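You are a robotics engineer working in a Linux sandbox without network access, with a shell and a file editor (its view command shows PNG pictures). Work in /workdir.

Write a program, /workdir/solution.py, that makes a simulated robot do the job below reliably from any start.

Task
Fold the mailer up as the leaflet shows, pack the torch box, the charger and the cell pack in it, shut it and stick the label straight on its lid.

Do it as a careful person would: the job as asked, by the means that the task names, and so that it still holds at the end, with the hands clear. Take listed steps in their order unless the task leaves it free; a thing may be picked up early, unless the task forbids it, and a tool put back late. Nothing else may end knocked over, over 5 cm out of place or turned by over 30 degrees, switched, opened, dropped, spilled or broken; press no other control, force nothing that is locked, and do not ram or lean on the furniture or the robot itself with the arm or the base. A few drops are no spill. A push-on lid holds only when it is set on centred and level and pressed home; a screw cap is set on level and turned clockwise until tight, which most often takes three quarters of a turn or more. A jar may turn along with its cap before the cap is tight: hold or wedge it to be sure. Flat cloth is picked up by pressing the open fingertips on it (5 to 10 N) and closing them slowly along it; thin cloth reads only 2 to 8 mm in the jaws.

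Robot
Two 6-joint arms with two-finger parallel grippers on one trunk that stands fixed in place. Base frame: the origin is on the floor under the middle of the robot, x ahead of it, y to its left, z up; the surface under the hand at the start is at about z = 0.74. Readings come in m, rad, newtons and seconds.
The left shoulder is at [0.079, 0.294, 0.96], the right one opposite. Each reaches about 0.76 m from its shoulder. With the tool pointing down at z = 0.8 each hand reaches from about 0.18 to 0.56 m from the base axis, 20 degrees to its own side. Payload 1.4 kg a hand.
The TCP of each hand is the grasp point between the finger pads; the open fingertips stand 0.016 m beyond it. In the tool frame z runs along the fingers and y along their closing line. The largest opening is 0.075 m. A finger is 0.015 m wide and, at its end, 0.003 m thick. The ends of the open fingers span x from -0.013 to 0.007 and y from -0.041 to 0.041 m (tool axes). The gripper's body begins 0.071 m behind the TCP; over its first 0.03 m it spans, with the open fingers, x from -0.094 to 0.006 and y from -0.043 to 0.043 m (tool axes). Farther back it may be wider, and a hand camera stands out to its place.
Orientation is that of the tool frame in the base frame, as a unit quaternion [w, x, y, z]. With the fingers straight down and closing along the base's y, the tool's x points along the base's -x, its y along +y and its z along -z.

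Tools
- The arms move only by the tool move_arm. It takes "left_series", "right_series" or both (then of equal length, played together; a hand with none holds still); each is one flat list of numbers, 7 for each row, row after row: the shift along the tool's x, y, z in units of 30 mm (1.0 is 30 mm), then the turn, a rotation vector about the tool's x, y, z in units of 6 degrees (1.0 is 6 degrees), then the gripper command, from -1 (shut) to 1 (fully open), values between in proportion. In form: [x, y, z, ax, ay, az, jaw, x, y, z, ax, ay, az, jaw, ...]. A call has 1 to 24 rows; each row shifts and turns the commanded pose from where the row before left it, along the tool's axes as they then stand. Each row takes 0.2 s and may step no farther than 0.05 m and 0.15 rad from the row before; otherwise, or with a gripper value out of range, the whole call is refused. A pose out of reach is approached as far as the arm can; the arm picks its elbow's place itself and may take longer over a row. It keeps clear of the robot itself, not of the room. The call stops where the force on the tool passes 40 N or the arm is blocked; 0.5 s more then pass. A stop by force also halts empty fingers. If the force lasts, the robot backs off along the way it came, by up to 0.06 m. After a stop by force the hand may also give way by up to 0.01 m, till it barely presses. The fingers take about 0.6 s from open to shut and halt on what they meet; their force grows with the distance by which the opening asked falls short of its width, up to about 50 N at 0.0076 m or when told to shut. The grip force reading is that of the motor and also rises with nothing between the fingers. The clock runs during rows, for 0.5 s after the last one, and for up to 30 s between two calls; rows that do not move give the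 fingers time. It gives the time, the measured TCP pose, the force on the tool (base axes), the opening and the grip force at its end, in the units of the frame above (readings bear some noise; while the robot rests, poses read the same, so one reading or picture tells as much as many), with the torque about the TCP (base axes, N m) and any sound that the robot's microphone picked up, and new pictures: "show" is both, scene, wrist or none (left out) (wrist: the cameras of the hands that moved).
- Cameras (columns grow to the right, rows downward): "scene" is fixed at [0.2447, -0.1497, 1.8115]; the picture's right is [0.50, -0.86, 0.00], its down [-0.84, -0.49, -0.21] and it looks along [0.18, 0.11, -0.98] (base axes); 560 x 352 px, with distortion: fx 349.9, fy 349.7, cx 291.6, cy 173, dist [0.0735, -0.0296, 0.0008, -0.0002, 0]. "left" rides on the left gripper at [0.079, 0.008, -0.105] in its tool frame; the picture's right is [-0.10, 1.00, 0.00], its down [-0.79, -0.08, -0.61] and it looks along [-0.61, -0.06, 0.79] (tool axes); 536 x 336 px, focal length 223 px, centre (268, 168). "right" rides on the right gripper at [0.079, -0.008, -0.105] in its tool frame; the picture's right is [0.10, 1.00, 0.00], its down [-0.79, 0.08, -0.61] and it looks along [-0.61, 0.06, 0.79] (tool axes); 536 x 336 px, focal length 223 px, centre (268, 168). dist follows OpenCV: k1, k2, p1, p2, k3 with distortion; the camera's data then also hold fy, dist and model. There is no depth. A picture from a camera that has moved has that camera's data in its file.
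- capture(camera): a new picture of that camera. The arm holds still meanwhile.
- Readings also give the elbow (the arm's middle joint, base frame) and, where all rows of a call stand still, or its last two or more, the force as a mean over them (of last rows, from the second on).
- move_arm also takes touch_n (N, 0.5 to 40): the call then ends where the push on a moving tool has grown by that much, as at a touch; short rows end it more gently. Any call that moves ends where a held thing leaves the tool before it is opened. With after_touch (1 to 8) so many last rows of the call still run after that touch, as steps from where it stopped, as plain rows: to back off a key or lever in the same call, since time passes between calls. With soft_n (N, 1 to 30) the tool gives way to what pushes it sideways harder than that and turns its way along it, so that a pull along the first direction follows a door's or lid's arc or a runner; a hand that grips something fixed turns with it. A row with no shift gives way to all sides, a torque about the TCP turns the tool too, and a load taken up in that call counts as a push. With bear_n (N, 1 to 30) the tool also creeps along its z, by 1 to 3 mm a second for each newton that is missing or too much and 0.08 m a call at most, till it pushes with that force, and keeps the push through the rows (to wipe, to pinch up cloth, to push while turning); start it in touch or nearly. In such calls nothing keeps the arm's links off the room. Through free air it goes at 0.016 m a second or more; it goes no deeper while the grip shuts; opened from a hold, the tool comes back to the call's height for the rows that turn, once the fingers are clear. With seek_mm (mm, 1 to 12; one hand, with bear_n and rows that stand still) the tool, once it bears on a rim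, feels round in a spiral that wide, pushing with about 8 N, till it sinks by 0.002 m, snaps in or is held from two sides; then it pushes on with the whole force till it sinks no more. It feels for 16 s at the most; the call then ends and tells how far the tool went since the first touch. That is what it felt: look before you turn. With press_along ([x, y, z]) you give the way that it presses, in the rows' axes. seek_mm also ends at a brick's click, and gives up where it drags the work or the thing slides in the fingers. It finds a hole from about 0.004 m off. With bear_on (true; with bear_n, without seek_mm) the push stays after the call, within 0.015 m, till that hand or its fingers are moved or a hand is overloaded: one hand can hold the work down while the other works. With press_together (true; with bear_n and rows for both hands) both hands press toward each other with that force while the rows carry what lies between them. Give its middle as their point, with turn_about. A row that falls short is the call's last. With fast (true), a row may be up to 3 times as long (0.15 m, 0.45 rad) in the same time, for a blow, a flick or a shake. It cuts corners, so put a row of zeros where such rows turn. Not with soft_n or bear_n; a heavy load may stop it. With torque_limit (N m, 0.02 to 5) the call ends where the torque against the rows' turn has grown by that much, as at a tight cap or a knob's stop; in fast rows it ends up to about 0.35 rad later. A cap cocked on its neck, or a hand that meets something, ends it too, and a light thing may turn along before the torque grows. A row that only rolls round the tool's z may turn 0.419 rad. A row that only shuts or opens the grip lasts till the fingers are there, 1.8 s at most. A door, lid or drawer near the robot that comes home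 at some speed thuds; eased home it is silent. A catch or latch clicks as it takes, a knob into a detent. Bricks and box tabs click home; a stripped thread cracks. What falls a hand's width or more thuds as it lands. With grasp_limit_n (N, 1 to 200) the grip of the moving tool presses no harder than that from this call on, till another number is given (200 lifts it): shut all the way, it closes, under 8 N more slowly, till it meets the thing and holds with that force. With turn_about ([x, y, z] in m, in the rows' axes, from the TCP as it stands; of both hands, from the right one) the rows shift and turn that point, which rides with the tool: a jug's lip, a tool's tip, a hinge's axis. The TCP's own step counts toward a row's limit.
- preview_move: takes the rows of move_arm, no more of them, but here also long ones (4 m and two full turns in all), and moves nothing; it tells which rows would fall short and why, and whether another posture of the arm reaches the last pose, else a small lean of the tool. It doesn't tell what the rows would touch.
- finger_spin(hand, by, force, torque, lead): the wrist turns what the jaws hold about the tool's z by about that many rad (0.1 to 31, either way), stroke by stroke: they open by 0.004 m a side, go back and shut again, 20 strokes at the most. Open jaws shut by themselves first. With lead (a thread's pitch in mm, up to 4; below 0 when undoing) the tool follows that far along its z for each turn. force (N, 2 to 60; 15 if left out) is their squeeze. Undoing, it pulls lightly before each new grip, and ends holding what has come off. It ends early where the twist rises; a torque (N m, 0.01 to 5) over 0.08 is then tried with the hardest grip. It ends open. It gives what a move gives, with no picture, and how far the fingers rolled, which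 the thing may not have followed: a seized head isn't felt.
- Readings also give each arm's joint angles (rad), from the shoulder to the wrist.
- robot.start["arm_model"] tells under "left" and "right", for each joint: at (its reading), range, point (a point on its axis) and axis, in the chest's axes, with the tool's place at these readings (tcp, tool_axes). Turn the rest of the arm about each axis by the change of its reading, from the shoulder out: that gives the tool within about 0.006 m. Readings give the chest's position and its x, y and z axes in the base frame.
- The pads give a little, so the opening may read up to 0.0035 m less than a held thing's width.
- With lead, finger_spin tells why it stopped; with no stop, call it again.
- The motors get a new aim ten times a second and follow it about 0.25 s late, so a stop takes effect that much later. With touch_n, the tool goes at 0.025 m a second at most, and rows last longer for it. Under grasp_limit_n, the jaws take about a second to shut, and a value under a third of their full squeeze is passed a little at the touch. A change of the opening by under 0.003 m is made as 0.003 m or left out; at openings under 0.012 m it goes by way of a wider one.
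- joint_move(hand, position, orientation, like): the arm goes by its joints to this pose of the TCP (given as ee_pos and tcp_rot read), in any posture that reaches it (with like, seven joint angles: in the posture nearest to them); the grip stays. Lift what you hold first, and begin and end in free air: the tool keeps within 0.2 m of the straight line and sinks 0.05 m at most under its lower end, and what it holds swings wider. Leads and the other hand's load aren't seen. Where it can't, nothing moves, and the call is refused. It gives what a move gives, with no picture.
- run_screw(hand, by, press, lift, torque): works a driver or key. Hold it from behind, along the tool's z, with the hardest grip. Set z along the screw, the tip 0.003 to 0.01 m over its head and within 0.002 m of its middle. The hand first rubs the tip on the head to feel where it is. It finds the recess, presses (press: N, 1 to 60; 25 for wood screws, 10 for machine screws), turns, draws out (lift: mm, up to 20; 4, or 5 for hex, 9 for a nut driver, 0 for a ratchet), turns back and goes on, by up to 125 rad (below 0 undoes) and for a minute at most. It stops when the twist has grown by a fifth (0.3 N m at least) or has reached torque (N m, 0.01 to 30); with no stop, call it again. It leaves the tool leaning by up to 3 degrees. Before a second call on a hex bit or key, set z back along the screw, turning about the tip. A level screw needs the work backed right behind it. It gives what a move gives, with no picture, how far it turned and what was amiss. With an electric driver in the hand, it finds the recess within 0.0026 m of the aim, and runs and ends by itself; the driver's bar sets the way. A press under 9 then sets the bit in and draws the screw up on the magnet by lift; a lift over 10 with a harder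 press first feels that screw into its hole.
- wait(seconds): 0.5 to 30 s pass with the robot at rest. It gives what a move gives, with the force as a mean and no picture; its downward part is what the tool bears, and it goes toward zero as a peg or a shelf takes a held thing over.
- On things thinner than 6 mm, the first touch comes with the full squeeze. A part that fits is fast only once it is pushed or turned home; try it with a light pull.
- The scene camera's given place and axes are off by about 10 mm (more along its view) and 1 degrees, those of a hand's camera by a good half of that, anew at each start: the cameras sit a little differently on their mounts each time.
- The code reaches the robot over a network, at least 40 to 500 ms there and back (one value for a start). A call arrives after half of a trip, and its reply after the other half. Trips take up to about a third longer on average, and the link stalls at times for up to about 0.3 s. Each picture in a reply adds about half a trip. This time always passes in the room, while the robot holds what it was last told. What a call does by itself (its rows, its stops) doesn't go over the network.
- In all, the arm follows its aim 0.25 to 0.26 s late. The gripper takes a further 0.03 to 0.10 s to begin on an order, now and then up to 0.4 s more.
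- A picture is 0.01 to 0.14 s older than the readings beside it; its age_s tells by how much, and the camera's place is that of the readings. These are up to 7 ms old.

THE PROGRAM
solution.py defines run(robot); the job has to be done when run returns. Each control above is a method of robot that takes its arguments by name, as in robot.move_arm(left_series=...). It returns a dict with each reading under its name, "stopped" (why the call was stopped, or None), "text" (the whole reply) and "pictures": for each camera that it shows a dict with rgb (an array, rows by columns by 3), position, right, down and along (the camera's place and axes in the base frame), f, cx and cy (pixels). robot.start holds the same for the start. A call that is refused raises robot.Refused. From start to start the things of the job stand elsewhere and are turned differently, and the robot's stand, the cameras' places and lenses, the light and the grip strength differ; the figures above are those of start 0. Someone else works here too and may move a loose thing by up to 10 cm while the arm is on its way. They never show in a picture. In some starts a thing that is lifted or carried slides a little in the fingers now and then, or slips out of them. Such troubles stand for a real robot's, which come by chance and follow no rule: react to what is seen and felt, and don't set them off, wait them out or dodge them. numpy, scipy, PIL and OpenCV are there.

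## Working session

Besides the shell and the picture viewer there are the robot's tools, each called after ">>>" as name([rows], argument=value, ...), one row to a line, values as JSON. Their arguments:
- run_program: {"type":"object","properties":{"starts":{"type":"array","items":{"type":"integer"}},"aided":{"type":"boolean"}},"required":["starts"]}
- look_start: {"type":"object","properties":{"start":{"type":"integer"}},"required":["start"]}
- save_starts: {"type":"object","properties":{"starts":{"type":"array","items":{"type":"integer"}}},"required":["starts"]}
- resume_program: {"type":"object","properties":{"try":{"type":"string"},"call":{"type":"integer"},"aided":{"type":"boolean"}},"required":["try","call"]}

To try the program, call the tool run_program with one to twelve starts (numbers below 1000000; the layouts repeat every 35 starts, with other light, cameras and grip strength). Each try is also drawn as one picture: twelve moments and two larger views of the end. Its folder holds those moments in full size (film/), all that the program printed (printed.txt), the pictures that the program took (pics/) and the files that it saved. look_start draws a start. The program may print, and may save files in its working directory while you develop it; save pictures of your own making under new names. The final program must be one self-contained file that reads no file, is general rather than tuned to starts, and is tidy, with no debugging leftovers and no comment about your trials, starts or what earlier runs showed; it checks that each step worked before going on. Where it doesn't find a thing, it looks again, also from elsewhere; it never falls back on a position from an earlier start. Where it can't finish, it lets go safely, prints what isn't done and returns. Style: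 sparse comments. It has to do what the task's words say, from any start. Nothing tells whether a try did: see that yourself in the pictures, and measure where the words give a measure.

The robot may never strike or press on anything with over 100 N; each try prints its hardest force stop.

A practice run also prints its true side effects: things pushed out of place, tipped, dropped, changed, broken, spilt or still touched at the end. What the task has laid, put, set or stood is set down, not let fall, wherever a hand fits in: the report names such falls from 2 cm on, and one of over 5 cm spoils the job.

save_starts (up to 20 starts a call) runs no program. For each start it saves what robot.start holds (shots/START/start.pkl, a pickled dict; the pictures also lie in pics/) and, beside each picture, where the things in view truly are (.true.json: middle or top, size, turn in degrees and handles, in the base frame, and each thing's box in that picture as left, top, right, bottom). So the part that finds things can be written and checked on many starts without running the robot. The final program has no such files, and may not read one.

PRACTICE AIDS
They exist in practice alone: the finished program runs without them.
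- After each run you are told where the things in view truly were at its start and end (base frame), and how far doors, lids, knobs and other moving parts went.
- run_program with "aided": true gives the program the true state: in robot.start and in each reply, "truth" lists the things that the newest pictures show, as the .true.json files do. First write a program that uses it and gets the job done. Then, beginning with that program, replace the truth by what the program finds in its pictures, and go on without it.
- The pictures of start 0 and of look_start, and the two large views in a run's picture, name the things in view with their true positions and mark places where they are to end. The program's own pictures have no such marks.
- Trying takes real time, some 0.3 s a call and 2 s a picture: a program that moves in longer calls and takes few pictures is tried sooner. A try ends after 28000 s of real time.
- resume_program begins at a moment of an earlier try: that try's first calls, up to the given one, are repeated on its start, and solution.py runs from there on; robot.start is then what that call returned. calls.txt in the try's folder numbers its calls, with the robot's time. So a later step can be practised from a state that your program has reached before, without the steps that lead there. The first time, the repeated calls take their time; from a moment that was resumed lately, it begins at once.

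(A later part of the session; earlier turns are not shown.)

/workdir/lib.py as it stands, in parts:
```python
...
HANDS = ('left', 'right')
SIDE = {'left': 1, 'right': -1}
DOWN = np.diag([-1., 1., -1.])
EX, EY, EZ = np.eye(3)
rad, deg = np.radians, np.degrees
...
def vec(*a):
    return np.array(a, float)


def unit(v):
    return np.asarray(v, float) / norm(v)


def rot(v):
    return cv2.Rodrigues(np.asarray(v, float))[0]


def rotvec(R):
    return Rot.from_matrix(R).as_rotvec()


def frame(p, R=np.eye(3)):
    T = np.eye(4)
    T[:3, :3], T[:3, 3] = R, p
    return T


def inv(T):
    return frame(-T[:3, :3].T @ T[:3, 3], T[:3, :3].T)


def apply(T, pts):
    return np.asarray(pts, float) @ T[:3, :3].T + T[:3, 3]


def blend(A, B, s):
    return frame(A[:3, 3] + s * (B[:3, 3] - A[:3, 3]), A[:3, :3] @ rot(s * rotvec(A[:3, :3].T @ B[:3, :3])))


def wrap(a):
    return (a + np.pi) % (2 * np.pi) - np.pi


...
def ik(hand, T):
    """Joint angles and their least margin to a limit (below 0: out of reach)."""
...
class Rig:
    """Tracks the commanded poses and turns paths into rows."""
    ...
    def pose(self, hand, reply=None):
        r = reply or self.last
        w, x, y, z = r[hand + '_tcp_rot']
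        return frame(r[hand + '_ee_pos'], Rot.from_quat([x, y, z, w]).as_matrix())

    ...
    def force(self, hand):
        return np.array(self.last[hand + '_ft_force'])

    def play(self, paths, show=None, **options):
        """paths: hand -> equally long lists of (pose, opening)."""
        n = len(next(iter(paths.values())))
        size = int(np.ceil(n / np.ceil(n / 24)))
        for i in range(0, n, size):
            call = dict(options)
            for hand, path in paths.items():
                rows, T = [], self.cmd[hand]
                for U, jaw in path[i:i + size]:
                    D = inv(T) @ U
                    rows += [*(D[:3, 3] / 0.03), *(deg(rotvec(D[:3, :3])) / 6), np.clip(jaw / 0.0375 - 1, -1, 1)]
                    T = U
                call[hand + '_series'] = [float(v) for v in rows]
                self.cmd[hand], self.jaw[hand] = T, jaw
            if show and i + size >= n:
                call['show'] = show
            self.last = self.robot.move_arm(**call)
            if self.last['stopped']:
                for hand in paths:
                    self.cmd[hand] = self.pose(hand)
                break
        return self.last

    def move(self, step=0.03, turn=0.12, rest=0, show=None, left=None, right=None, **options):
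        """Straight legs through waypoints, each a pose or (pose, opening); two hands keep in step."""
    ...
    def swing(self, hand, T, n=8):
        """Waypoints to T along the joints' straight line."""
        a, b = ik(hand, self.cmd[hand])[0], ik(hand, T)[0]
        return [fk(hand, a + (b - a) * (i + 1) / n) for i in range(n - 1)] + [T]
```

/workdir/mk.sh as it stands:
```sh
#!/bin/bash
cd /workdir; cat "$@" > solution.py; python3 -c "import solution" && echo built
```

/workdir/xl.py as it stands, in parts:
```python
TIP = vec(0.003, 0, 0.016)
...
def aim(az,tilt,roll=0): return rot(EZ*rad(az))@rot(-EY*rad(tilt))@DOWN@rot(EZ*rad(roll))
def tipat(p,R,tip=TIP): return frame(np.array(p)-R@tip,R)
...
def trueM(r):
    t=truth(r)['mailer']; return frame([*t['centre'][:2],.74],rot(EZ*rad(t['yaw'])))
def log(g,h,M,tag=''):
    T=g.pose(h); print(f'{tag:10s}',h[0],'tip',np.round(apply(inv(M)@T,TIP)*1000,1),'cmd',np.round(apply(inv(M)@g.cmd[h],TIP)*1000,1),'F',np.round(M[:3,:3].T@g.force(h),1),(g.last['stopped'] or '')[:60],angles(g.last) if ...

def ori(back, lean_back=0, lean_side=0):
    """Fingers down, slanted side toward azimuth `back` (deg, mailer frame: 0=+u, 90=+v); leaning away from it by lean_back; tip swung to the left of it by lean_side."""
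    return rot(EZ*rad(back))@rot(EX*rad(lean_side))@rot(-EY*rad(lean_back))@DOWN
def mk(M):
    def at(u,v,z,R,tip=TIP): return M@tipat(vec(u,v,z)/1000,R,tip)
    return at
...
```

```bash
cd /workdir
python3 - <<'EOF'
s=open('lib.py').read()
s=s.replace("""            if self.last['stopped']:
                for hand in paths:""","""            if self.last['stopped'] or 'out of reach' in self.last['text']:
                for hand in paths:""")
open('lib.py','w').write(s)
EOF
cat > e5.py <<'EOF'

def run(robot):
    g=Rig(robot); M=trueM(robot.start); at=mk(M)
    g.move(right=g.swing('right',frame([.3,-.45,1.0],DOWN)))
    R=ori(45)
    g.move(left=[(w,.075) for w in g.swing('left',at(0,0,50,R))])
    g.move(left=at(0,0,12,R),step=.015)
    g.move(left=at(0,0,-15,R),step=.005,rest=1,show='both'); log(g,'left',M)
    G=frame([.40,0,.74],rot(-EZ*np.pi/2))
    for Q in (M@frame([0,0,0],rot(EZ*.5)),M@frame([0,0,0],rot(-EZ*.3)),G@frame([.05,0,0]),G):
        g.move(left=mk(Q)(0,0,-15,R),step=.01,turn=.06,rest=2); log(g,'left',Q)
        print(deg(rotvec(g.pose('left')[:3,:3]@g.cmd['left'][:3,:3].T)),Q[:3,3],deg(np.arctan2(Q[1,0],Q[0,0])))
    g.move(left=mk(G)(0,0,100,R),show='both'); log(g,'left',G)
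EOF
./mk.sh lib.py xl.py e5.py
```

```text
built
```

>>> run_program(starts=[1], aided=true)

```text
start 1: the program ran to its end; ended at 27 s after 9 calls; force stops 0; side effects: none; picture: runs/015_start1/film.png
truly, at the start (base frame, m): mailer middle [0.411, 0.055, 0.741], turned -83.0 degrees; torch box middle [0.312, 0.351, 0.753], turned 141.0 degrees; mailer inside top [0.415, 0.055, 0.743], turned -83.0 degrees; charger middle [0.607, 0.314, 0.751], turned 164.0 degrees; cell pack middle [0.317, -0.252, 0.752], turned -79.0 degrees; label middle [0.479, -0.366, 0.815], turned -77.0 degrees; mailer right front ear middle [0.334, -0.078, 0.741], turned to -0.0 degrees (shut 90.0, open 0.0); mailer right wall top middle [0.43, -0.109, 0.741], turned to 0.0 degrees (shut 90.0, open 0.0); mailer right inner wall middle [0.434, -0.143, 0.741], turned to 0.0 degrees (shut 90.0, open 0.0); mailer right outer wall middle [0.426, -0.075, 0.741], turned to 0.0 degrees (shut 90.0, open 0.0); mailer left front ear middle [0.306, 0.166, 0.741], turned to -0.0 degrees (shut 90.0, open 0.0); mailer front wall middle [0.319, 0.044, 0.741], turned to 0.0 degrees (shut 90.0, open 0.0); mailer left outer wall middle [0.396, 0.184, 0.741], turned to 0.0 degrees (shut 90.0, open 0.0); mailer left wall top middle [0.392, 0.218, 0.741], turned to 0.0 degrees (shut 90.0, open 0.0); mailer left inner wall middle [0.388, 0.252, 0.741], turned to 0.0 degrees (shut 90.0, open 0.0); mailer right back ear middle [0.517, -0.056, 0.741], turned to 0.0 degrees (shut 90.0, open 0.0)
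truly, at the end (base frame, m): mailer middle [0.41, 0.005, 0.742], turned -81.0 degrees; torch box middle [0.312, 0.351, 0.753], turned 141.0 degrees; mailer inside top [0.414, 0.006, 0.743], turned -81.0 degrees; charger middle [0.607, 0.314, 0.751], turned 164.0 degrees; cell pack middle [0.317, -0.252, 0.752], turned -79.0 degrees; label middle [0.479, -0.366, 0.815], turned -77.0 degrees; mailer front wall middle [0.319, -0.01, 0.742], turned to 0.0 degrees (shut 90.0, open 0.0); mailer back wall middle [0.502, 0.02, 0.742], turned to -0.0 degrees (shut 90.0, open 0.0); mailer left outer wall middle [0.389, 0.133, 0.742], turned to 0.0 degrees (shut 90.0, open 0.0); mailer right outer wall middle [0.431, -0.123, 0.742], turned to 0.0 degrees (shut 90.0, open 0.0); mailer left front ear middle [0.3, 0.111, 0.742], turned to 0.0 degrees (shut 90.0, open 0.0); mailer right front ear middle [0.34, -0.131, 0.742], turned to 0.0 degrees (shut 90.0, open 0.0); mailer left back ear middle [0.481, 0.141, 0.742], turned to 0.0 degrees (shut 90.0, open 0.0); mailer right back ear middle [0.521, -0.101, 0.742], turned to 0.0 degrees (shut 90.0, open 0.0); mailer left wall top middle [0.383, 0.167, 0.742], turned to 0.0 degrees (shut 90.0, open 0.0); mailer right wall top middle [0.437, -0.158, 0.742], turned to 0.0 degrees (shut 90.0, open 0.0)
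truly, parts that move: mailer right front ear turns from 90 (shut) to 0 (open) degrees: -0 at the start, -0 to -0 on the way, 0 at the end; mailer right wall top turns from 90 (shut) to 0 (open) degrees: 0 at the start, 0 to 0 on the way, 0 at the end; mailer right inner wall turns from 90 (shut) to 0 (open) degrees: 0 at the start, 0 to 0 on the way, 0 at the end; mailer right outer wall turns from 90 (shut) to 0 (open) degrees: 0 at the start, 0 to 0 on the way, 0 at the end; mailer left front ear turns from 90 (shut) to 0 (open) degrees: -0 at the start, -0 to -0 on the way, 0 at the end; mailer front wall turns from 90 (shut) to 0 (open) degrees: 0 at the start, 0 to 0 on the way, 0 at the end; mailer left outer wall turns from 90 (shut) to 0 (open) degrees: 0 at the start, 0 to 0 on the way, 0 at the end; mailer left wall top turns from 90 (shut) to 0 (open) degrees: 0 at the start, 0 to 0 on the way, 0 at the end
           l tip [1.3 1.3 5.3] cmd [ -0.   0. -15.] F [1.2 0.1 7.8]   | [0.411, 0.055, 0.741] y-83.0 t0
           l tip [16.   8.3  4.8] cmd [  0.  -0. -15.] F [0.9 0.2 6.2]   | [0.411, 0.055, 0.741] y-83.0 t0
[-1.3358 -3.6839 -0.7459] [0.411 0.055 0.74 ] -54.35211024345884
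           l tip [-8.1 -5.7  5.6] cmd [ -0.  -0. -15.] F [-0.3 -1.4  8.6]   | [0.411, 0.055, 0.741] y-83.0 t0
[2.2616 0.3694 1.1873] [0.411 0.055 0.74 ] -100.1887338539247
           l tip [-16.7   5.3   5.4] cmd [ -0.   0. -15.] F [-5.5 -3.6  6.7]   | [0.41, 0.001, 0.741] y-80.0 t0
[ 2.4598 -0.6469  0.5886] [ 0.4  -0.05  0.74] -90.0
           l tip [22.7  7.   6.9] cmd [  0.   0. -15.] F [ 2.3 -0.7  7.8]   | [0.41, 0.004, 0.741] y-81.0 t0
[-3.5023 -2.7662 -0.4335] [0.4  0.   0.74] -90.0
           l tip [ 1.8 -2.4 95.6] cmd [  0.   0. 100.] F [-1.5 -0.9 -0.5]   | [0.41, 0.005, 0.742] y-81.0 t0
```

```bash
cd /workdir
cat >> xl.py <<'EOF'
def slide(g,M,G):
    a=wrap(np.arctan2(G[1,0],G[0,0])-np.arctan2(M[1,0],M[0,0]))
    d=M[:3,:3].T@rot(-EZ*a/2)@EY
    P={h:vec(0,.01,0)+SIDE[h]*.09*d for h in HANDS}
    R={'left':aim(-20,10),'right':aim(20,10)}
    W=lambda Q,z,k=1:{h:tipat(apply(Q,P[h]*k+EZ*z),R[h]) for h in HANDS}
    g.move(**{h:[(w,0) for w in g.swing(h,T)] for h,T in W(M,.05).items()})
    g.move(**W(M,.012),step=.015); g.move(**W(M,-.008),step=.005)
    off={h:apply(inv(M)@g.pose(h),TIP)-P[h] for h in HANDS}
    g.move(**{h:[W(blend(M,G,s),-.008,1.05)[h] for s in (.25,.5,.75,1)] for h in HANDS},step=.01,rest=1)
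    for i in range(2):
        e={h:(apply(G,P[h]+off[h])-apply(g.pose(h),TIP))*[1,1,0] for h in HANDS}
        g.move(**{h:frame(e[h])@g.cmd[h] for h in HANDS},step=.005,rest=1)
    g.move(**{h:frame(EZ*.003)@g.pose(h) for h in HANDS},step=.01)
    g.move(**W(G,.1),show='both')
EOF
cat > e4.py <<'EOF'

def run(robot):
    g=Rig(robot); G=frame([.40,0.03,.74],rot(-EZ*np.pi/2)); slide(g,trueM(robot.start),G); log(g,'left',G)
    M=trueM(g.last); at=mk(M)
    Rl=ori(0,22,8); Rr=ori(180,28,12)
    u0=-35
    g.move(left=[(w,0) for w in g.swing('left',at(u0,-136,60,Rl))],right=[(w,0) for w in g.swing('right',at(15,15,80,Rr))],rest=1)
    log(g,'left',M);log(g,'right',M)
    g.move(left=at(u0,-136,12,Rl),right=at(15,15,15,Rr),step=.015)
    g.move(left=at(u0,-136,-2,Rl),right=at(15,15,-18,Rr),step=.005,rest=1,show='scene')
    log(g,'left',M);log(g,'right',M)
    g.move(left=at(u0,-110,-2,Rl),step=.005,rest=1); log(g,'left',M,'push')
    def arc(a,r=48,side=8): return at(u0,-61.5-r*np.cos(rad(a)),r*np.sin(rad(a)),ori(0,22,side))
    g.move(left=[arc(a) for a in (10,20,30,40)],step=.006); log(g,'left',M,'40')
    g.move(left=[arc(a,46,12) for a in (50,60,70,80,90)],step=.01); log(g,'left',M,'90')
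    g.move(left=[arc(a,45,20) for a in (105,120,135,150)],step=.01); log(g,'left',M,'150')
    g.move(left=[arc(a,45,20) for a in (165,180,190)],step=.006,rest=2,show='both'); log(g,'left',M,'190');log(g,'right',M)
    g.move(left=[arc(a,48,20) for a in (165,140,115,90,60)],step=.015,rest=2); log(g,'left',M,'back')
    # reverse
    g.move(left=[at(u0,-90,85,Rl),at(u0,-40,85,Rl),arc(115,45)],step=.015); log(g,'left',M,'inside')
    for a1 in (60,30,0):
        g.move(left=[arc(a,45) for a in range(90,a1-1,-15)],step=.012,rest=1); log(g,'left',M,'rev')
        g.move(left=[arc(a,45) for a in range(a1+15,121,15)],step=.012,rest=2); log(g,'left',M,'rel')
    g.move(left=at(u0,-40,100,Rl),right=at(15,15,100,Rr),show='both')
EOF
./mk.sh lib.py xl.py e4.py
```

```text
built
```

>>> run_program(starts=[1], aided=true)

```text
start 1: the program ran to its end; ended at 59 s after 25 calls; force stops 0; side effects: none; picture: runs/016_start1/film.png
truly, at the start (base frame, m): mailer middle [0.411, 0.055, 0.741], turned -83.0 degrees; torch box middle [0.312, 0.351, 0.753], turned 141.0 degrees; mailer inside top [0.415, 0.055, 0.743], turned -83.0 degrees; charger middle [0.607, 0.314, 0.751], turned 164.0 degrees; cell pack middle [0.317, -0.252, 0.752], turned -79.0 degrees; label middle [0.479, -0.366, 0.815], turned -77.0 degrees; mailer right front ear middle [0.334, -0.078, 0.741], turned to -0.0 degrees (shut 90.0, open 0.0); mailer right wall top middle [0.43, -0.109, 0.741], turned to 0.0 degrees (shut 90.0, open 0.0); mailer right inner wall middle [0.434, -0.143, 0.741], turned to 0.0 degrees (shut 90.0, open 0.0); mailer right outer wall middle [0.426, -0.075, 0.741], turned to 0.0 degrees (shut 90.0, open 0.0); mailer left front ear middle [0.306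, 0.166, 0.741], turned to -0.0 degrees (shut 90.0, open 0.0); mailer front wall middle [0.319, 0.044, 0.741], turned to 0.0 degrees (shut 90.0, open 0.0); mailer left outer wall middle [0.396, 0.184, 0.741], turned to 0.0 degrees (shut 90.0, open 0.0); mailer left wall top middle [0.392, 0.218, 0.741], turned to 0.0 degrees (shut 90.0, open 0.0); mailer left inner wall middle [0.388, 0.252, 0.741], turned to 0.0 degrees (shut 90.0, open 0.0); mailer right back ear middle [0.517, -0.056, 0.741], turned to 0.0 degrees (shut 90.0, open 0.0)
truly, at the end (base frame, m): mailer middle [0.405, 0.037, 0.741], turned -88.0 degrees; torch box middle [0.312, 0.351, 0.753], turned 141.0 degrees; mailer inside top [0.409, 0.037, 0.743], turned -88.0 degrees; charger middle [0.607, 0.314, 0.751], turned 164.0 degrees; cell pack middle [0.317, -0.252, 0.752], turned -79.0 degrees; label middle [0.479, -0.366, 0.815], turned -77.0 degrees; mailer front wall middle [0.313, 0.034, 0.741], turned to -0.0 degrees (shut 90.0, open 0.0); mailer back wall middle [0.499, 0.04, 0.741], turned to -0.0 degrees (shut 90.0, open 0.0); mailer left front ear middle [0.31, 0.156, 0.742], turned to 0.0 degrees (shut 90.0, open 0.0); mailer left outer wall middle [0.401, 0.167, 0.742], turned to 0.0 degrees (shut 90.0, open 0.0); mailer right outer wall middle [0.41, -0.093, 0.741], turned to -0.0 degrees (shut 90.0, open 0.0); mailer right back ear middle [0.501, -0.083, 0.742], turned to 0.0 degrees (shut 90.0, open 0.0); mailer left wall top middle [0.4, 0.201, 0.742], turned to -0.0 degrees (shut 90.0, open 0.0); mailer right wall top middle [0.411, -0.128, 0.742], turned to 0.0 degrees (shut 90.0, open 0.0); mailer right front ear middle [0.318, -0.089, 0.742], turned to 0.0 degrees (shut 90.0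, open 0.0); mailer left back ear middle [0.493, 0.162, 0.742], turned to 0.0 degrees (shut 90.0, open 0.0)
truly, parts that move: mailer right front ear turns from 90 (shut) to 0 (open) degrees: -0 at the start, -0 to -0 on the way, 0 at the end; mailer right wall top turns from 90 (shut) to 0 (open) degrees: 0 at the start, 0 to 0 on the way, 0 at the end; mailer right inner wall turns from 90 (shut) to 0 (open) degrees: 0 at the start, 0 to 0 on the way, 0 at the end; mailer right outer wall turns from 90 (shut) to 0 (open) degrees: 0 at the start, 0 to 0 on the way, -0 at the end; mailer left front ear turns from 90 (shut) to 0 (open) degrees: -0 at the start, -0 to -0 on the way, 0 at the end; mailer front wall turns from 90 (shut) to 0 (open) degrees: 0 at the start, 0 to 0 on the way, -0 at the end; mailer left outer wall turns from 90 (shut) to 0 (open) degrees: 0 at the start, 0 to 0 on the way, 0 at the end; mailer left wall top turns from 90 (shut) to 0 (open) degrees: 0 at the start, 0 to 0 on the way, -0 at the end
           l tip [-91.9  13.1  97.6] cmd [-89.8  15.5 100. ] F [ 0.5  1.2 -1.8]   | [0.405, 0.037, 0.742] y-88.0 t0
           l tip [ -37.  -137.    58.8] cmd [ -35. -136.   60.] F [ 1.4  1.1 -0.6]   | [0.405, 0.037, 0.742] y-88.0 t0
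           r tip [15.7 17.5 82.1] cmd [15. 15. 80.] F [ 1.1 -1.  -0.6]   | [0.405, 0.037, 0.742] y-88.0 t0
           l tip [ -36.2 -135.3    6.4] cmd [ -35. -136.   -2.] F [-2.6 -1.9  9.2]   | [0.405, 0.037, 0.741] y-88.0 t0
           r tip [14.7 17.4  5.8] cmd [ 15.  15. -18.] F [ 1.3 -0.7  8.8]   | [0.405, 0.037, 0.741] y-88.0 t0
push       l tip [ -38.5 -132.9    4.4] cmd [ -35. -110.   -2.] F [-3.1 -7.2 14.1]   | [0.405, 0.037, 0.741] y-88.0 t0
40         l tip [ -34.6 -103.3   28.7] cmd [-35.  -98.3  30.9] F [ 0.4  0.5 -1.5]   | [0.405, 0.037, 0.741] y-88.0 t0
90         l tip [-36.  -62.9  48.2] cmd [-35.  -61.5  46. ] F [-0.5 -1.6 -0.1]   | [0.405, 0.037, 0.741] y-88.0 t0
150        l tip [-36.9 -24.3  23.4] cmd [-35.  -22.5  22.5] F [-0.1 -1.1  0.5]   | [0.405, 0.037, 0.741] y-88.0 t0
190        l tip [-37.  -19.8  10.5] cmd [-35.  -17.2  -7.8] F [-5.4 -8.3 19.5]   | [0.405, 0.037, 0.741] y-88.0 t0
           r tip [14.3 17.4  5.7] cmd [ 15.  15. -18.] F [ 1.5 -0.9  6.6]   | [0.405, 0.037, 0.741] y-88.0 t0
back       l tip [-36.8 -86.6  40.5] cmd [-35.  -85.5  41.6] F [ 0.1  1.1 -0.4]   | [0.405, 0.037, 0.741] y-88.0 t0
inside     l tip [-36.  -42.8  43.4] cmd [-35.  -42.5  40.8] F [ 0.3 -0.3  2.3]   | [0.405, 0.037, 0.741] y-88.0 t0
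rev        l tip [-36.  -86.2  37.3] cmd [-35. -84.  39.] F [ 0.3  0.7 -0.1]   | [0.405, 0.037, 0.741] y-88.0 t0
rel        l tip [-36.4 -38.   42.1] cmd [-35. -39.  39.] F [-0.2 -0.8  0.2]   | [0.405, 0.037, 0.741] y-88.0 t0
rev        l tip [ -35.3 -100.3   25.4] cmd [ -35.  -100.5   22.5] F [ 1.4  1.6 -0.9]   | [0.405, 0.037, 0.741] y-88.0 t0
rel        l tip [-36.5 -39.4  40.5] cmd [-35. -39.  39.] F [-1.3 -0.4 -0.1]   | [0.405, 0.037, 0.741] y-88.0 t0
rev        l tip [ -33.4 -106.1    9. ] cmd [ -35.  -106.5    0. ] F [-2.6 -0.4  8.5]   | [0.405, 0.037, 0.741] y-88.0 t0
rel        l tip [-35.9 -39.4  41.3] cmd [-35. -39.  39.] F [-0.1 -0.4  0.8]   | [0.405, 0.037, 0.741] y-88.0 t0
```

```bash
cd /workdir; cut -c1-100 runs/016_start1/calls.txt | head -14
cat > e4.py <<'EOF'

def run(robot):
    g=Rig(robot)
    M=trueM(g.last); at=mk(M)
    Rl=ori(0,22,8); Rr=ori(180,28,12)
    u0=-35
    g.move(left=[(w,0) for w in g.swing('left',at(u0,-133,60,Rl))],right=[(w,0) for w in g.swing('right',at(15,15,80,Rr))],rest=1)
    g.move(left=at(u0,-133,12,Rl),right=at(15,15,15,Rr),step=.015)
    g.move(left=at(u0,-133,-2,Rl),right=at(15,15,-18,Rr),step=.005,rest=1,show='scene')
    log(g,'left',M);log(g,'right',M)
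    g.move(left=at(u0,-108,-2,Rl),step=.005,rest=1); log(g,'left',M,'push')
    for z in (1,4,7,10,14,20):
        g.move(left=at(u0,-108,z,Rl),step=.0015); log(g,'left',M,'rise')
    def arc(a,r=48,side=8): return at(u0,-61.5-r*np.cos(rad(a)),r*np.sin(rad(a)),ori(0,22,side))
    g.move(left=[arc(a) for a in (30,40)],step=.006); log(g,'left',M,'40')
    g.move(left=[arc(a,46,12) for a in (50,60,70,80,90)],step=.01); log(g,'left',M,'90')
    g.move(left=[arc(a,45,20) for a in (105,120,135,150)],step=.01); log(g,'left',M,'150')
    g.move(left=[arc(a,45,20) for a in (165,180)],step=.006,rest=2,show='both'); log(g,'left',M,'190');log(g,'right',M)
    g.move(left=[arc(a,48,20) for a in (165,140,115,90,60)],step=.015,rest=2); log(g,'left',M,'back')
    # reverse
    g.move(left=[at(u0,-90,85,Rl),at(u0,-40,85,Rl),arc(115,45)],step=.015); log(g,'left',M,'inside')
    for a1 in (60,30,5):
        g.move(left=[arc(a,45) for a in range(90,a1-1,-17)],step=.012,rest=1); log(g,'left',M,'rev')
        g.move(left=[arc(a,45) for a in range(a1+15,121,15)],step=.012,rest=2); log(g,'left',M,'rel')
    g.move(left=at(u0,-40,100,Rl),right=at(15,15,100,Rr),show='both')
EOF
./mk.sh lib.py xl.py e4.py
```

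```text
1 2.5 s move_arm
2 4.0 s move_arm
3 5.8 s move_arm
4 7.9 s move_arm
5 10.1 s move_arm
6 11.4 s move_arm
7 13.2 s move_arm
8 14.9 s move_arm
9 19.6 s move_arm
10 21.5 s move_arm
11 24.0 s move_arm
12 26.4 s move_arm
13 28.9 s move_arm
14 30.8 s move_arm
built
```

>>> resume_program(try="016_start1", call=8, aided=true)

```text
start 1: the program ran to its end; ended at 66 s after 23 calls; force stops 0; side effects: none; picture: runs/017_start1/film.png
truly, at the start (base frame, m): mailer middle [0.411, 0.055, 0.741], turned -83.0 degrees; torch box middle [0.312, 0.351, 0.753], turned 141.0 degrees; mailer inside top [0.415, 0.055, 0.743], turned -83.0 degrees; charger middle [0.607, 0.314, 0.751], turned 164.0 degrees; cell pack middle [0.317, -0.252, 0.752], turned -79.0 degrees; label middle [0.479, -0.366, 0.815], turned -77.0 degrees; mailer right front ear middle [0.334, -0.078, 0.741], turned to -0.0 degrees (shut 90.0, open 0.0); mailer right wall top middle [0.43, -0.109, 0.741], turned to 0.0 degrees (shut 90.0, open 0.0); mailer right inner wall middle [0.434, -0.143, 0.741], turned to 0.0 degrees (shut 90.0, open 0.0); mailer right outer wall middle [0.426, -0.075, 0.741], turned to 0.0 degrees (shut 90.0, open 0.0); mailer left front ear middle [0.306, 0.166, 0.741], turned to -0.0 degrees (shut 90.0, open 0.0); mailer front wall middle [0.319, 0.044, 0.741], turned to 0.0 degrees (shut 90.0, open 0.0); mailer left outer wall middle [0.396, 0.184, 0.741], turned to 0.0 degrees (shut 90.0, open 0.0); mailer left wall top middle [0.392, 0.218, 0.741], turned to 0.0 degrees (shut 90.0, open 0.0); mailer left inner wall middle [0.388, 0.252, 0.741], turned to 0.0 degrees (shut 90.0, open 0.0); mailer right back ear middle [0.517, -0.056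, 0.741], turned to 0.0 degrees (shut 90.0, open 0.0)
truly, at the end (base frame, m): mailer middle [0.407, 0.038, 0.741], turned -89.0 degrees; torch box middle [0.312, 0.351, 0.753], turned 141.0 degrees; mailer inside top [0.411, 0.038, 0.743], turned -89.0 degrees; charger middle [0.607, 0.314, 0.751], turned 164.0 degrees; cell pack middle [0.317, -0.252, 0.752], turned -79.0 degrees; label middle [0.479, -0.366, 0.815], turned -77.0 degrees; mailer front wall middle [0.314, 0.036, 0.742], turned to 0.0 degrees (shut 90.0, open 0.0); mailer back wall middle [0.5, 0.04, 0.741], turned to -0.0 degrees (shut 90.0, open 0.0); mailer left front ear middle [0.313, 0.158, 0.742], turned to 0.0 degrees (shut 90.0, open 0.0); mailer left outer wall middle [0.404, 0.168, 0.742], turned to 0.0 degrees (shut 90.0, open 0.0); mailer right outer wall middle [0.41, -0.092, 0.742], turned to 0.0 degrees (shut 90.0, open 0.0); mailer right back ear middle [0.501, -0.083, 0.742], turned to 0.0 degrees (shut 90.0, open 0.0); mailer left wall top middle [0.404, 0.202, 0.742], turned to -0.0 degrees (shut 90.0, open 0.0); mailer right wall top middle [0.41, -0.127, 0.742], turned to 0.0 degrees (shut 90.0, open 0.0); mailer right front ear middle [0.318, -0.087, 0.742], turned to 0.0 degrees (shut 90.0, open 0.0); mailer left back ear middle [0.496, 0.162, 0.742], turned to 0.0 degrees (shut 90.0, open 0.0)
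truly, parts that move: mailer right front ear turns from 90 (shut) to 0 (open) degrees: -0 at the start, -0 to -0 on the way, 0 at the end; mailer right wall top turns from 90 (shut) to 0 (open) degrees: 0 at the start, 0 to 0 on the way, 0 at the end; mailer right inner wall turns from 90 (shut) to 0 (open) degrees: 0 at the start, 0 to 0 on the way, 0 at the end; mailer right outer wall turns from 90 (shut) to 0 (open) degrees: 0 at the start, 0 to 0 on the way, 0 at the end; mailer left front ear turns from 90 (shut) to 0 (open) degrees: -0 at the start, -0 to -0 on the way, 0 at the end; mailer front wall turns from 90 (shut) to 0 (open) degrees: 0 at the start, 0 to 1.5 on the way, 0 at the end; mailer left outer wall turns from 90 (shut) to 0 (open) degrees: 0 at the start, 0 to 0 on the way, 0 at the end; mailer left wall top turns from 90 (shut) to 0 (open) degrees: 0 at the start, 0 to 0 on the way, -0 at the end
, 0.741] y-88.0 t0
           r tip [14.8 18.6  6.6] cmd [ 15.  15. -18.] F [1.  0.7 6.4]   | [0.405, 0.037, 0.741] y-88.0 t0
push       l tip [ -34.9 -126.2    5.2] cmd [ -35. -108.   -2.] F [-2.5 -5.4 10.7]   | [0.405, 0.037, 0.741] y-88.0 t0
rise       l tip [ -34.9 -126.2    5.4] cmd [ -35. -108.    1.] F [-0.9 -5.6  7.2]   | [0.405, 0.037, 0.741] y-88.0 t0
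rise       l tip [ -34.9 -126.1    5.7] cmd [ -35. -108.    4.] F [-0.1 -4.6  3.5]   | [0.405, 0.037, 0.741] y-88.0 t0
rise       l tip [ -36.1 -122.5    6.1] cmd [ -35. -108.    7.] F [-0.2 -1.5 -0.3]   | [0.405, 0.037, 0.741] y-88.0 t0
rise       l tip [ -37.2 -121.3    6.7] cmd [ -35. -108.   10.] F [-0.5 -1.4 -1.8]   | [0.406, 0.037, 0.741] y-88.0 t0
rise       l tip [ -38.4 -119.9    9.3] cmd [ -35. -108.   14.] F [-0.6 -0.6 -1.5]  F=2 | [0.407, 0.038, 0.741] y-89.0 t0
rise       l tip [ -33.1 -110.3   19.8] cmd [ -35. -108.   20.] F [-0.5 -0.8 -0.5]  F=1 | [0.407, 0.038, 0.741] y-89.0 t0
40         l tip [-32.1 -99.4  31.1] cmd [-35.  -98.3  30.9] F [-0.3  0.1 -1.1]  F=1 | [0.407, 0.038, 0.741] y-89.0 t0
90         l tip [-32.2 -58.7  51. ] cmd [-35.  -61.5  46. ] F [-0.4 -0.8  0.1]  F=1 | [0.407, 0.038, 0.741] y-89.0 t0
150        l tip [-34.  -22.3  26.4] cmd [-35.  -22.5  22.5] F [ 0.6 -1.7  1.1]  F=1 | [0.407, 0.038, 0.741] y-89.0 t0
190        l tip [-32.6 -16.3  11.8] cmd [-35.  -16.5  -0. ] F [-2.1 -3.5  6.2]  F=1 | [0.407, 0.038, 0.741] y-89.0 t0
           r tip [13.6 19.7  6.5] cmd [ 15.  15. -18.] F [ 0.1 -1.1  4.8]  F=1 | [0.407, 0.038, 0.741] y-89.0 t0
back       l tip [-33.4 -85.1  42.7] cmd [-35.  -85.5  41.6] F [-0.2  2.3 -0.7]  F=1 | [0.407, 0.038, 0.741] y-89.0 t0
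inside     l tip [-33.5 -40.1  47.2] cmd [-35.  -42.5  40.8] F [-0.  -0.2  1.9]  F=1 | [0.407, 0.038, 0.741] y-89.0 t0
rev        l tip [-33.8 -73.8  44.6] cmd [-35.  -74.7  43. ] F [ 1.2  1.1 -0.7]  F=1 | [0.407, 0.038, 0.741] y-89.0 t0
rel        l tip [-31.9 -37.7  44.8] cmd [-35. -39.  39.] F [-0.3 -0.2  0.2]  F=1 | [0.407, 0.038, 0.741] y-89.0 t0
rev        l tip [-33.7 -96.   30.9] cmd [-35.  -96.5  28.3] F [ 0.4  0.5 -0.6]  F=1 | [0.407, 0.038, 0.741] y-89.0 t0
rel        l tip [-32.2 -37.   42.9] cmd [-35. -39.  39.] F [-0.5 -1.3 -0.8]  F=1 | [0.407, 0.038, 0.741] y-89.0 t0
rev        l tip [ -30.5 -104.     9.8] cmd [ -35.  -106.3    3.9] F [-0.2  0.4  1.7]   | [0.407, 0.038, 0.741] y-89.0 t0
rel        l tip [-32.4 -43.6  47.1] cmd [-35.  -46.1  42.3] F [ 0.7 -0.8  1. ]   | [0.407, 0.038, 0.741] y-89.0 t0
```

```bash
cd /workdir; 
cat > e4.py <<'EOF'

def run(robot):
    g=Rig(robot)
    M=trueM(g.last); at=mk(M)
    Rr=ori(180,30,15)
    u0=-35; J=.04
    tp=TIP+vec(0,-J/2,0)
    Rl=ori(0,5,22)
    print(Rl[:,1])
    g.move(left=[(w,J) for w in g.swing('left',at(u0,-130,60,Rl,tp))],right=[(w,0) for w in g.swing('right',at(u0+5,25,80,Rr))],rest=1)
    g.move(left=at(u0,-130,14,Rl,tp),right=at(u0+5,25,15,Rr),step=.015)
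    g.move(left=at(u0,-130,0,Rl,tp),right=at(u0+5,25,-20,Rr),step=.005,rest=1,show='scene')
    log(g,'left',M);log(g,'right',M)
    g.move(left=at(u0,-105,0,Rl,tp),step=.007); log(g,'left',M,'push')
    g.move(left=at(u0,-105,12,Rl,tp),step=.002); log(g,'left',M,'rise')
    g.move(left=at(u0,-103,22,Rl,tp),step=.005); log(g,'left',M,'rise')
    def arc(a,r=48,side=22,lb=5): return at(u0,-61.5-r*np.cos(rad(a)),r*np.sin(rad(a)),ori(0,lb,side),tp)
    g.move(left=[arc(a,45) for a in (40,50)],step=.006); log(g,'left',M,'50')
    g.move(left=[arc(a,46,25,15) for a in (60,70,80,90)],step=.01); log(g,'left',M,'90')
    g.move(right=[at(u0+5,25,10,Rr),at(70,45,15,Rr),at(70,45,-10,Rr)],step=.01); log(g,'left',M,'90')
    g.move(left=[arc(a,45,25,22) for a in (105,120,135,150)],step=.01); log(g,'left',M,'150')
    g.move(left=[arc(a,45,25,22) for a in (165,180)],step=.006,rest=2,show='both'); log(g,'left',M,'190');log(g,'right',M)
    g.move(left=[arc(a,48,25,22) for a in (165,140,115,90,60)],step=.015,rest=2); log(g,'left',M,'back')
    # reverse
    Rl=ori(0,22,8)
    def arc(a,r=48,side=8): return at(u0,-61.5-r*np.cos(rad(a)),r*np.sin(rad(a)),ori(0,22,side))
    g.move(left=[at(u0,-90,95,Rl),(at(u0,-40,95,Rl),0),arc(115,45)],step=.015); log(g,'left',M,'inside')
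    for a1 in (60,30,5):
        g.move(left=[arc(a,45) for a in range(90,a1-1,-17)],step=.012,rest=1); log(g,'left',M,'rev')
        g.move(left=[arc(a,45) for a in range(a1+15,121,15)],step=.012,rest=2); log(g,'left',M,'rel')
    g.move(left=at(u0,-40,100,Rl),right=at(70,45,100,Rr),show='both')
EOF
python3 - <<'EOF'
s=open('xl.py').read()
s=s.replace("""s+=f" | {t['mailer']['centre']} y{t['mailer']['yaw']} t{t['mailer']['tilt']}\"""","""s+=' |%.0f %.0f %.0f y%.0f t%.0f'%(*(np.array(t['mailer']['centre'])*1000),t['mailer']['yaw'],t['mailer']['tilt'])""")
s=s.replace("""print(f'{tag:10s}',h[0],'tip',np.round(apply(inv(M)@T,TIP)*1000,1),'cmd',np.round(apply(inv(M)@g.cmd[h],TIP)*1000,1),'F',np.round(M[:3,:3].T@g.force(h),1),""","""print(tag,h[0],'%.0f %.0f %.1f'%tuple(apply(inv(M)@T,TIP)*1000),'c %.0f %.0f %.0f'%tuple(apply(inv(M)@g.cmd[h],TIP)*1000),'F %.0f %.0f %.0f'%tuple(M[:3,:3].T@g.force(h)),""")
open('xl.py','w').write(s)
EOF
./mk.sh lib.py xl.py e4.py; python3 -c "
from solution import *
print(ori(0,5,22))"
```

```text
built
[[-0.9962  0.      0.0872]
 [ 0.0326  0.9272  0.3732]
 [-0.0808  0.3746 -0.9237]]
```

>>> resume_program(try="016_start1", call=8, aided=true)

```text
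start 1: the program ran to its end; ended at 74 s after 23 calls; force stops 0; side effects: none; picture: runs/018_start1/film.png
truly, at the start (base frame, m): mailer middle [0.411, 0.055, 0.741], turned -83.0 degrees; torch box middle [0.312, 0.351, 0.753], turned 141.0 degrees; mailer inside top [0.415, 0.055, 0.743], turned -83.0 degrees; charger middle [0.607, 0.314, 0.751], turned 164.0 degrees; cell pack middle [0.317, -0.252, 0.752], turned -79.0 degrees; label middle [0.479, -0.366, 0.815], turned -77.0 degrees; mailer right front ear middle [0.334, -0.078, 0.741], turned to -0.0 degrees (shut 90.0, open 0.0); mailer right wall top middle [0.43, -0.109, 0.741], turned to 0.0 degrees (shut 90.0, open 0.0); mailer right inner wall middle [0.434, -0.143, 0.741], turned to 0.0 degrees (shut 90.0, open 0.0); mailer right outer wall middle [0.426, -0.075, 0.741], turned to 0.0 degrees (shut 90.0, open 0.0); mailer left front ear middle [0.306, 0.166, 0.741], turned to -0.0 degrees (shut 90.0, open 0.0); mailer front wall middle [0.319, 0.044, 0.741], turned to 0.0 degrees (shut 90.0, open 0.0); mailer left outer wall middle [0.396, 0.184, 0.741], turned to 0.0 degrees (shut 90.0, open 0.0); mailer left wall top middle [0.392, 0.218, 0.741], turned to 0.0 degrees (shut 90.0, open 0.0); mailer left inner wall middle [0.388, 0.252, 0.741], turned to 0.0 degrees (shut 90.0, open 0.0); mailer right back ear middle [0.517, -0.056, 0.741], turned to 0.0 degrees (shut 90.0, open 0.0)
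truly, at the end (base frame, m): mailer middle [0.405, 0.034, 0.741], turned -88.0 degrees; torch box middle [0.312, 0.351, 0.753], turned 141.0 degrees; mailer inside top [0.409, 0.034, 0.743], turned -88.0 degrees; charger middle [0.607, 0.314, 0.751], turned 164.0 degrees; cell pack middle [0.317, -0.252, 0.752], turned -79.0 degrees; label middle [0.479, -0.366, 0.815], turned -77.0 degrees; mailer right back ear middle [0.501, -0.085, 0.742], turned to 0.0 degrees (shut 90.0, open 0.0); mailer right outer wall middle [0.41, -0.096, 0.741], turned to -0.0 degrees (shut 90.0, open 0.0); mailer back wall middle [0.498, 0.038, 0.741], turned to -0.0 degrees (shut 90.0, open 0.0); mailer right wall top middle [0.411, -0.131, 0.742], turned to 0.0 degrees (shut 90.0, open 0.0); mailer left outer wall middle [0.4, 0.164, 0.741], turned to -0.0 degrees (shut 90.0, open 0.0); mailer left wall top middle [0.399, 0.199, 0.741], turned to -0.0 degrees (shut 90.0, open 0.0); mailer right inner wall middle [0.413, -0.165, 0.742], turned to 0.0 degrees (shut 90.0, open 0.0); mailer left inner wall middle [0.398, 0.233, 0.741], turned to 0.0 degrees (shut 90.0, open 0.0); mailer right lid wing middle [0.595, -0.069, 0.742], turned to 0.0 degrees (shut 90.0, open 0.0); mailer left back ear middle [0.492, 0.16, 0.742], turned to 0.0 degrees (shut 90.0, open 0.0)
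truly, parts that move: mailer right front ear turns from 90 (shut) to 0 (open) degrees: -0 at the start, -0 to -0 on the way, 0 at the end; mailer right wall top turns from 90 (shut) to 0 (open) degrees: 0 at the start, 0 to 0 on the way, 0 at the end; mailer right inner wall turns from 90 (shut) to 0 (open) degrees: 0 at the start, 0 to 0 on the way, 0 at the end; mailer right outer wall turns from 90 (shut) to 0 (open) degrees: 0 at the start, 0 to 0 on the way, -0 at the end; mailer left front ear turns from 90 (shut) to 0 (open) degrees: -0 at the start, -0 to -0 on the way, 0 at the end; mailer front wall turns from 90 (shut) to 0 (open) degrees: 0 at the start, 0 to 0 on the way, 0 at the end; mailer left outer wall turns from 90 (shut) to 0 (open) degrees: 0 at the start, 0 to 0 on the way, -0 at the end; mailer left wall top turns from 90 (shut) to 0 (open) degrees: 0 at the start, 0 to 0 on the way, -0 at the end
[0.     0.9272 0.3746]
 l -63 -20 87.0 c -63 -20 87 F -0 -2 -1 stopped in row 2 (left hand): the arm was blocked (arm near   |405 37 742 y-88 t0
 r 60 11 97.7 c 60 11 98 F -0 -0 -0 stopped in row 2 (left hand): the arm was blocked (arm near   |405 37 742 y-88 t0
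push l -63 -20 87.0 c -63 -20 87 F 0 -0 0   |405 37 742 y-88 t0 left hand out of reach, approached as far as the arm can: row 1 (row 1: the arm would meet the other arm; short by 0.006 m and 0.052 rad)
rise l -63 -21 86.9 c -35 -86 19 F 1 -0 0   |405 37 742 y-88 t0
rise l -66 -20 91.8 c -35 -84 29 F -0 -1 -1   |405 37 742 y-88 t0
50 l -79 -10 99.6 c -35 -72 42 F -0 0 -1   |405 37 742 y-88 t0
90 l -104 7 106.8 c -35 -43 54 F 2 2 0   |405 37 742 y-88 t0
90 l -104 8 107.0 c -35 -43 54 F -0 -0 1   |405 34 741 y-88 t0
150 l -123 34 76.8 c -35 -4 31 F -0 0 0   |405 34 741 y-88 t0
190 l -122 35 54.8 c -35 2 8 F 0 -1 1   |405 34 741 y-88 t0
 r 69 46 4.9 c 70 45 -10 F 2 -1 5   |405 34 741 y-88 t0
back l -82 -4 109.3 c -35 -67 50 F 0 0 0   |405 34 741 y-88 t0
inside l -99 9 97.4 c -35 -42 41 F -0 0 1   |405 34 741 y-88 t0
rev l -77 -11 104.4 c -35 -75 43 F -0 1 -0   |405 34 741 y-88 t0
rel l -102 10 93.1 c -35 -39 39 F 0 -1 -0   |405 34 741 y-88 t0
rev l -57 -26 96.2 c -35 -96 28 F 1 0 -0   |405 34 741 y-88 t0
rel l -103 8 92.3 c -35 -39 39 F 1 -1 0   |405 34 741 y-88 t0
rev l -43 -34 79.8 c -35 -106 4 F -1 -0 0   |405 34 741 y-88 t0
rel l -98 7 97.6 c -35 -46 42 F 0 -1 0   |405 34 741 y-88 t0
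```

```bash
cd /workdir; head -3 runs/018_start1/printed.txt | cut -c1-400
cat > e5.py <<'EOF'

import re,pickle
def rows(T,ws,jaw):
    out=[]
    for U in ws:
        D=inv(T)@U; out+=[*(D[:3,3]/.03),*(deg(rotvec(D[:3,:3]))/6),jaw/.0375-1]; T=U
    return [float(v) for v in out]
def run(robot):
    g=Rig(robot); rng=np.random.default_rng(1); out=[]
    def rnd(h,p):
        while True:
            R=rot(EZ*rng.uniform(0,6.3)); t=rng.uniform(0,.8); a=rng.uniform(0,6.3)
            T=frame(p,rot(vec(np.cos(a),np.sin(a),0)*t)@R@DOWN)
            if ik(h,T)[1]>.15: return T
    home=frame([.35,.33,.95],DOWN)
    for k in range(16):
        jl,jr=(0,0) if k%4 else (.075,.075)
        Tr=rnd('right',vec(.40,0,.88))
        g.move(left=(home,jl),right=[(w,jr) for w in g.swing('right',Tr)],rest=2)
        n=0
        while n<45:
            Tl=rnd('left',vec(.40,0,.88)+rng.normal(0,1,3)*[.05,.02,.035]+[0,.0,0])
            d=unit(rng.normal(0,1,3)*[.6,.3,.3]+[0,1,0])
            ws=[frame(d*s)@Tl for s in np.arange(.23,-.001,-.01)]
            if min(ik('left',w)[1] for w in ws)<.05 or min(w[0,3] for w in ws)<.31: continue
            n+=1
            r=robot.preview_move(left_series=rows(g.cmd['left'],ws,jl))
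            out.append((g.pose('right'),g.cmd['right'],jl,ws,r['text']))
    pickle.dump(out,open('coll.pkl','wb'))
    for o in out[:8]: print(o[-1][-170:])
EOF
./mk.sh lib.py xl.py e5.py
```

```text
[0.     0.9272 0.3746]
 l -63 -20 87.0 c -63 -20 87 F -0 -2 -1 stopped in row 2 (left hand): the arm was blocked (arm near   |405 37 742 y-88 t0
 r 60 11 97.7 c 60 11 98 F -0 -0 -0 stopped in row 2 (left hand): the arm was blocked (arm near   |405 37 742 y-88 t0
built
```

>>> run_program(starts=[1], aided=true)

```text
start 1: the program ran to its end; ended at 324 s after 740 calls; force stops 0; side effects: none; picture: runs/019_start1/film.png
truly, at the start (base frame, m): mailer middle [0.411, 0.055, 0.741], turned -83.0 degrees; torch box middle [0.312, 0.351, 0.753], turned 141.0 degrees; mailer inside top [0.415, 0.055, 0.743], turned -83.0 degrees; charger middle [0.607, 0.314, 0.751], turned 164.0 degrees; cell pack middle [0.317, -0.252, 0.752], turned -79.0 degrees; label middle [0.479, -0.366, 0.815], turned -77.0 degrees; mailer right front ear middle [0.334, -0.078, 0.741], turned to -0.0 degrees (shut 90.0, open 0.0); mailer right wall top middle [0.43, -0.109, 0.741], turned to 0.0 degrees (shut 90.0, open 0.0); mailer right inner wall middle [0.434, -0.143, 0.741], turned to 0.0 degrees (shut 90.0, open 0.0); mailer right outer wall middle [0.426, -0.075, 0.741], turned to 0.0 degrees (shut 90.0, open 0.0); mailer left front ear middle [0.306, 0.166, 0.741], turned to -0.0 degrees (shut 90.0, open 0.0); mailer front wall middle [0.319, 0.044, 0.741], turned to 0.0 degrees (shut 90.0, open 0.0); mailer left outer wall middle [0.396, 0.184, 0.741], turned to 0.0 degrees (shut 90.0, open 0.0); mailer left wall top middle [0.392, 0.218, 0.741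], turned to 0.0 degrees (shut 90.0, open 0.0); mailer left inner wall middle [0.388, 0.252, 0.741], turned to 0.0 degrees (shut 90.0, open 0.0); mailer right back ear middle [0.517, -0.056, 0.741], turned to 0.0 degrees (shut 90.0, open 0.0)
truly, at the end (base frame, m): mailer middle [0.411, 0.055, 0.741], turned -83.0 degrees; torch box middle [0.312, 0.351, 0.753], turned 141.0 degrees; mailer inside top [0.415, 0.055, 0.743], turned -83.0 degrees; charger middle [0.607, 0.314, 0.751], turned 164.0 degrees; cell pack middle [0.317, -0.252, 0.752], turned -79.0 degrees; label middle [0.479, -0.366, 0.815], turned -77.0 degrees; mailer right outer wall middle [0.426, -0.075, 0.741], turned to 0.0 degrees (shut 90.0, open 0.0); mailer front wall middle [0.319, 0.044, 0.741], turned to 0.0 degrees (shut 90.0, open 0.0); mailer right front ear middle [0.334, -0.078, 0.741], turned to -0.0 degrees (shut 90.0, open 0.0); mailer right wall top middle [0.43, -0.109, 0.741], turned to 0.0 degrees (shut 90.0, open 0.0); mailer back wall middle [0.504, 0.065, 0.741], turned to -0.0 degrees (shut 90.0, open 0.0); mailer right back ear middle [0.517, -0.056, 0.741], turned to 0.0 degrees (shut 90.0, open 0.0); mailer right inner wall middle [0.434, -0.143, 0.741], turned to 0.0 degrees (shut 90.0, open 0.0); mailer left inner wall middle [0.388, 0.252, 0.741], turned to 0.0 degrees (shut 90.0, open 0.0); mailer left outer wall middle [0.396, 0.184, 0.741], turned to 0.0 degrees (shut 90.0, open 0.0); mailer left wall top middle [0.392, 0.218, 0.741], turned to 0.0 degrees (shut 90.0, open 0.0)
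truly, parts that move: mailer right front ear turns from 90 (shut) to 0 (open) degrees: -0 at the start, -0 to -0 on the way, -0 at the end; mailer right wall top turns from 90 (shut) to 0 (open) degrees: 0 at the start, 0 to 0 on the way, 0 at the end; mailer right inner wall turns from 90 (shut) to 0 (open) degrees: 0 at the start, 0 to 0 on the way, 0 at the end; mailer right outer wall turns from 90 (shut) to 0 (open) degrees: 0 at the start, 0 to 0 on the way, 0 at the end; mailer left front ear turns from 90 (shut) to 0 (open) degrees: -0 at the start, -0 to -0 on the way, -0 at the end; mailer front wall turns from 90 (shut) to 0 (open) degrees: 0 at the start, 0 to 0 on the way, 0 at the end; mailer left outer wall turns from 90 (shut) to 0 (open) degrees: 0 at the start, 0 to 0 on the way, 0 at the end; mailer left wall top turns from 90 (shut) to 0 (open) degrees: 0 at the start, 0 to 0 on the way, 0 at the end
 other arm; short by 0.009 m and 0.0 rad; no clear posture reaches the last pose from here; it does with the tool turned by [-0.506, 0.07, -0.14] rad about the base axes)
 13, 14, 15, 16, 17, 18, 19, 20, 21, 22, 23, 24 (row 12: the arm would meet the other arm; short by 0.013 m and 0.0 rad; no clear posture reaches the last pose from here)
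other arm; short by 0.008 m and 0.0 rad; no clear posture reaches the last pose from here; it does with the tool turned by [0.209, -0.471, 0.052] rad about the base axes)
, 13, 14, 15, 16, 17, 18, 19, 20, 21, 22, 23, 24 (row 7: the arm would meet the other arm; short by 0.011 m and 0.0 rad; no clear posture reaches the last pose from here)
, 13, 14, 15, 16, 17, 18, 19, 20, 21, 22, 23, 24 (row 7: the arm would meet the other arm; short by 0.012 m and 0.0 rad; no clear posture reaches the last pose from here)
, 13, 14, 15, 16, 17, 18, 19, 20, 21, 22, 23, 24 (row 4: the arm would meet the other arm; short by 0.007 m and 0.0 rad; no clear posture reaches the last pose from here)
her arm; short by 0.086 m and 0.471 rad; no clear posture reaches the last pose from here; it does with the tool turned by [0.087, -0.524, 0.035] rad about the base axes)
her arm; short by 0.052 m and 0.297 rad; no clear posture reaches the last pose from here; it does with the tool turned by [0.122, -0.506, 0.017] rad about the base axes)
```

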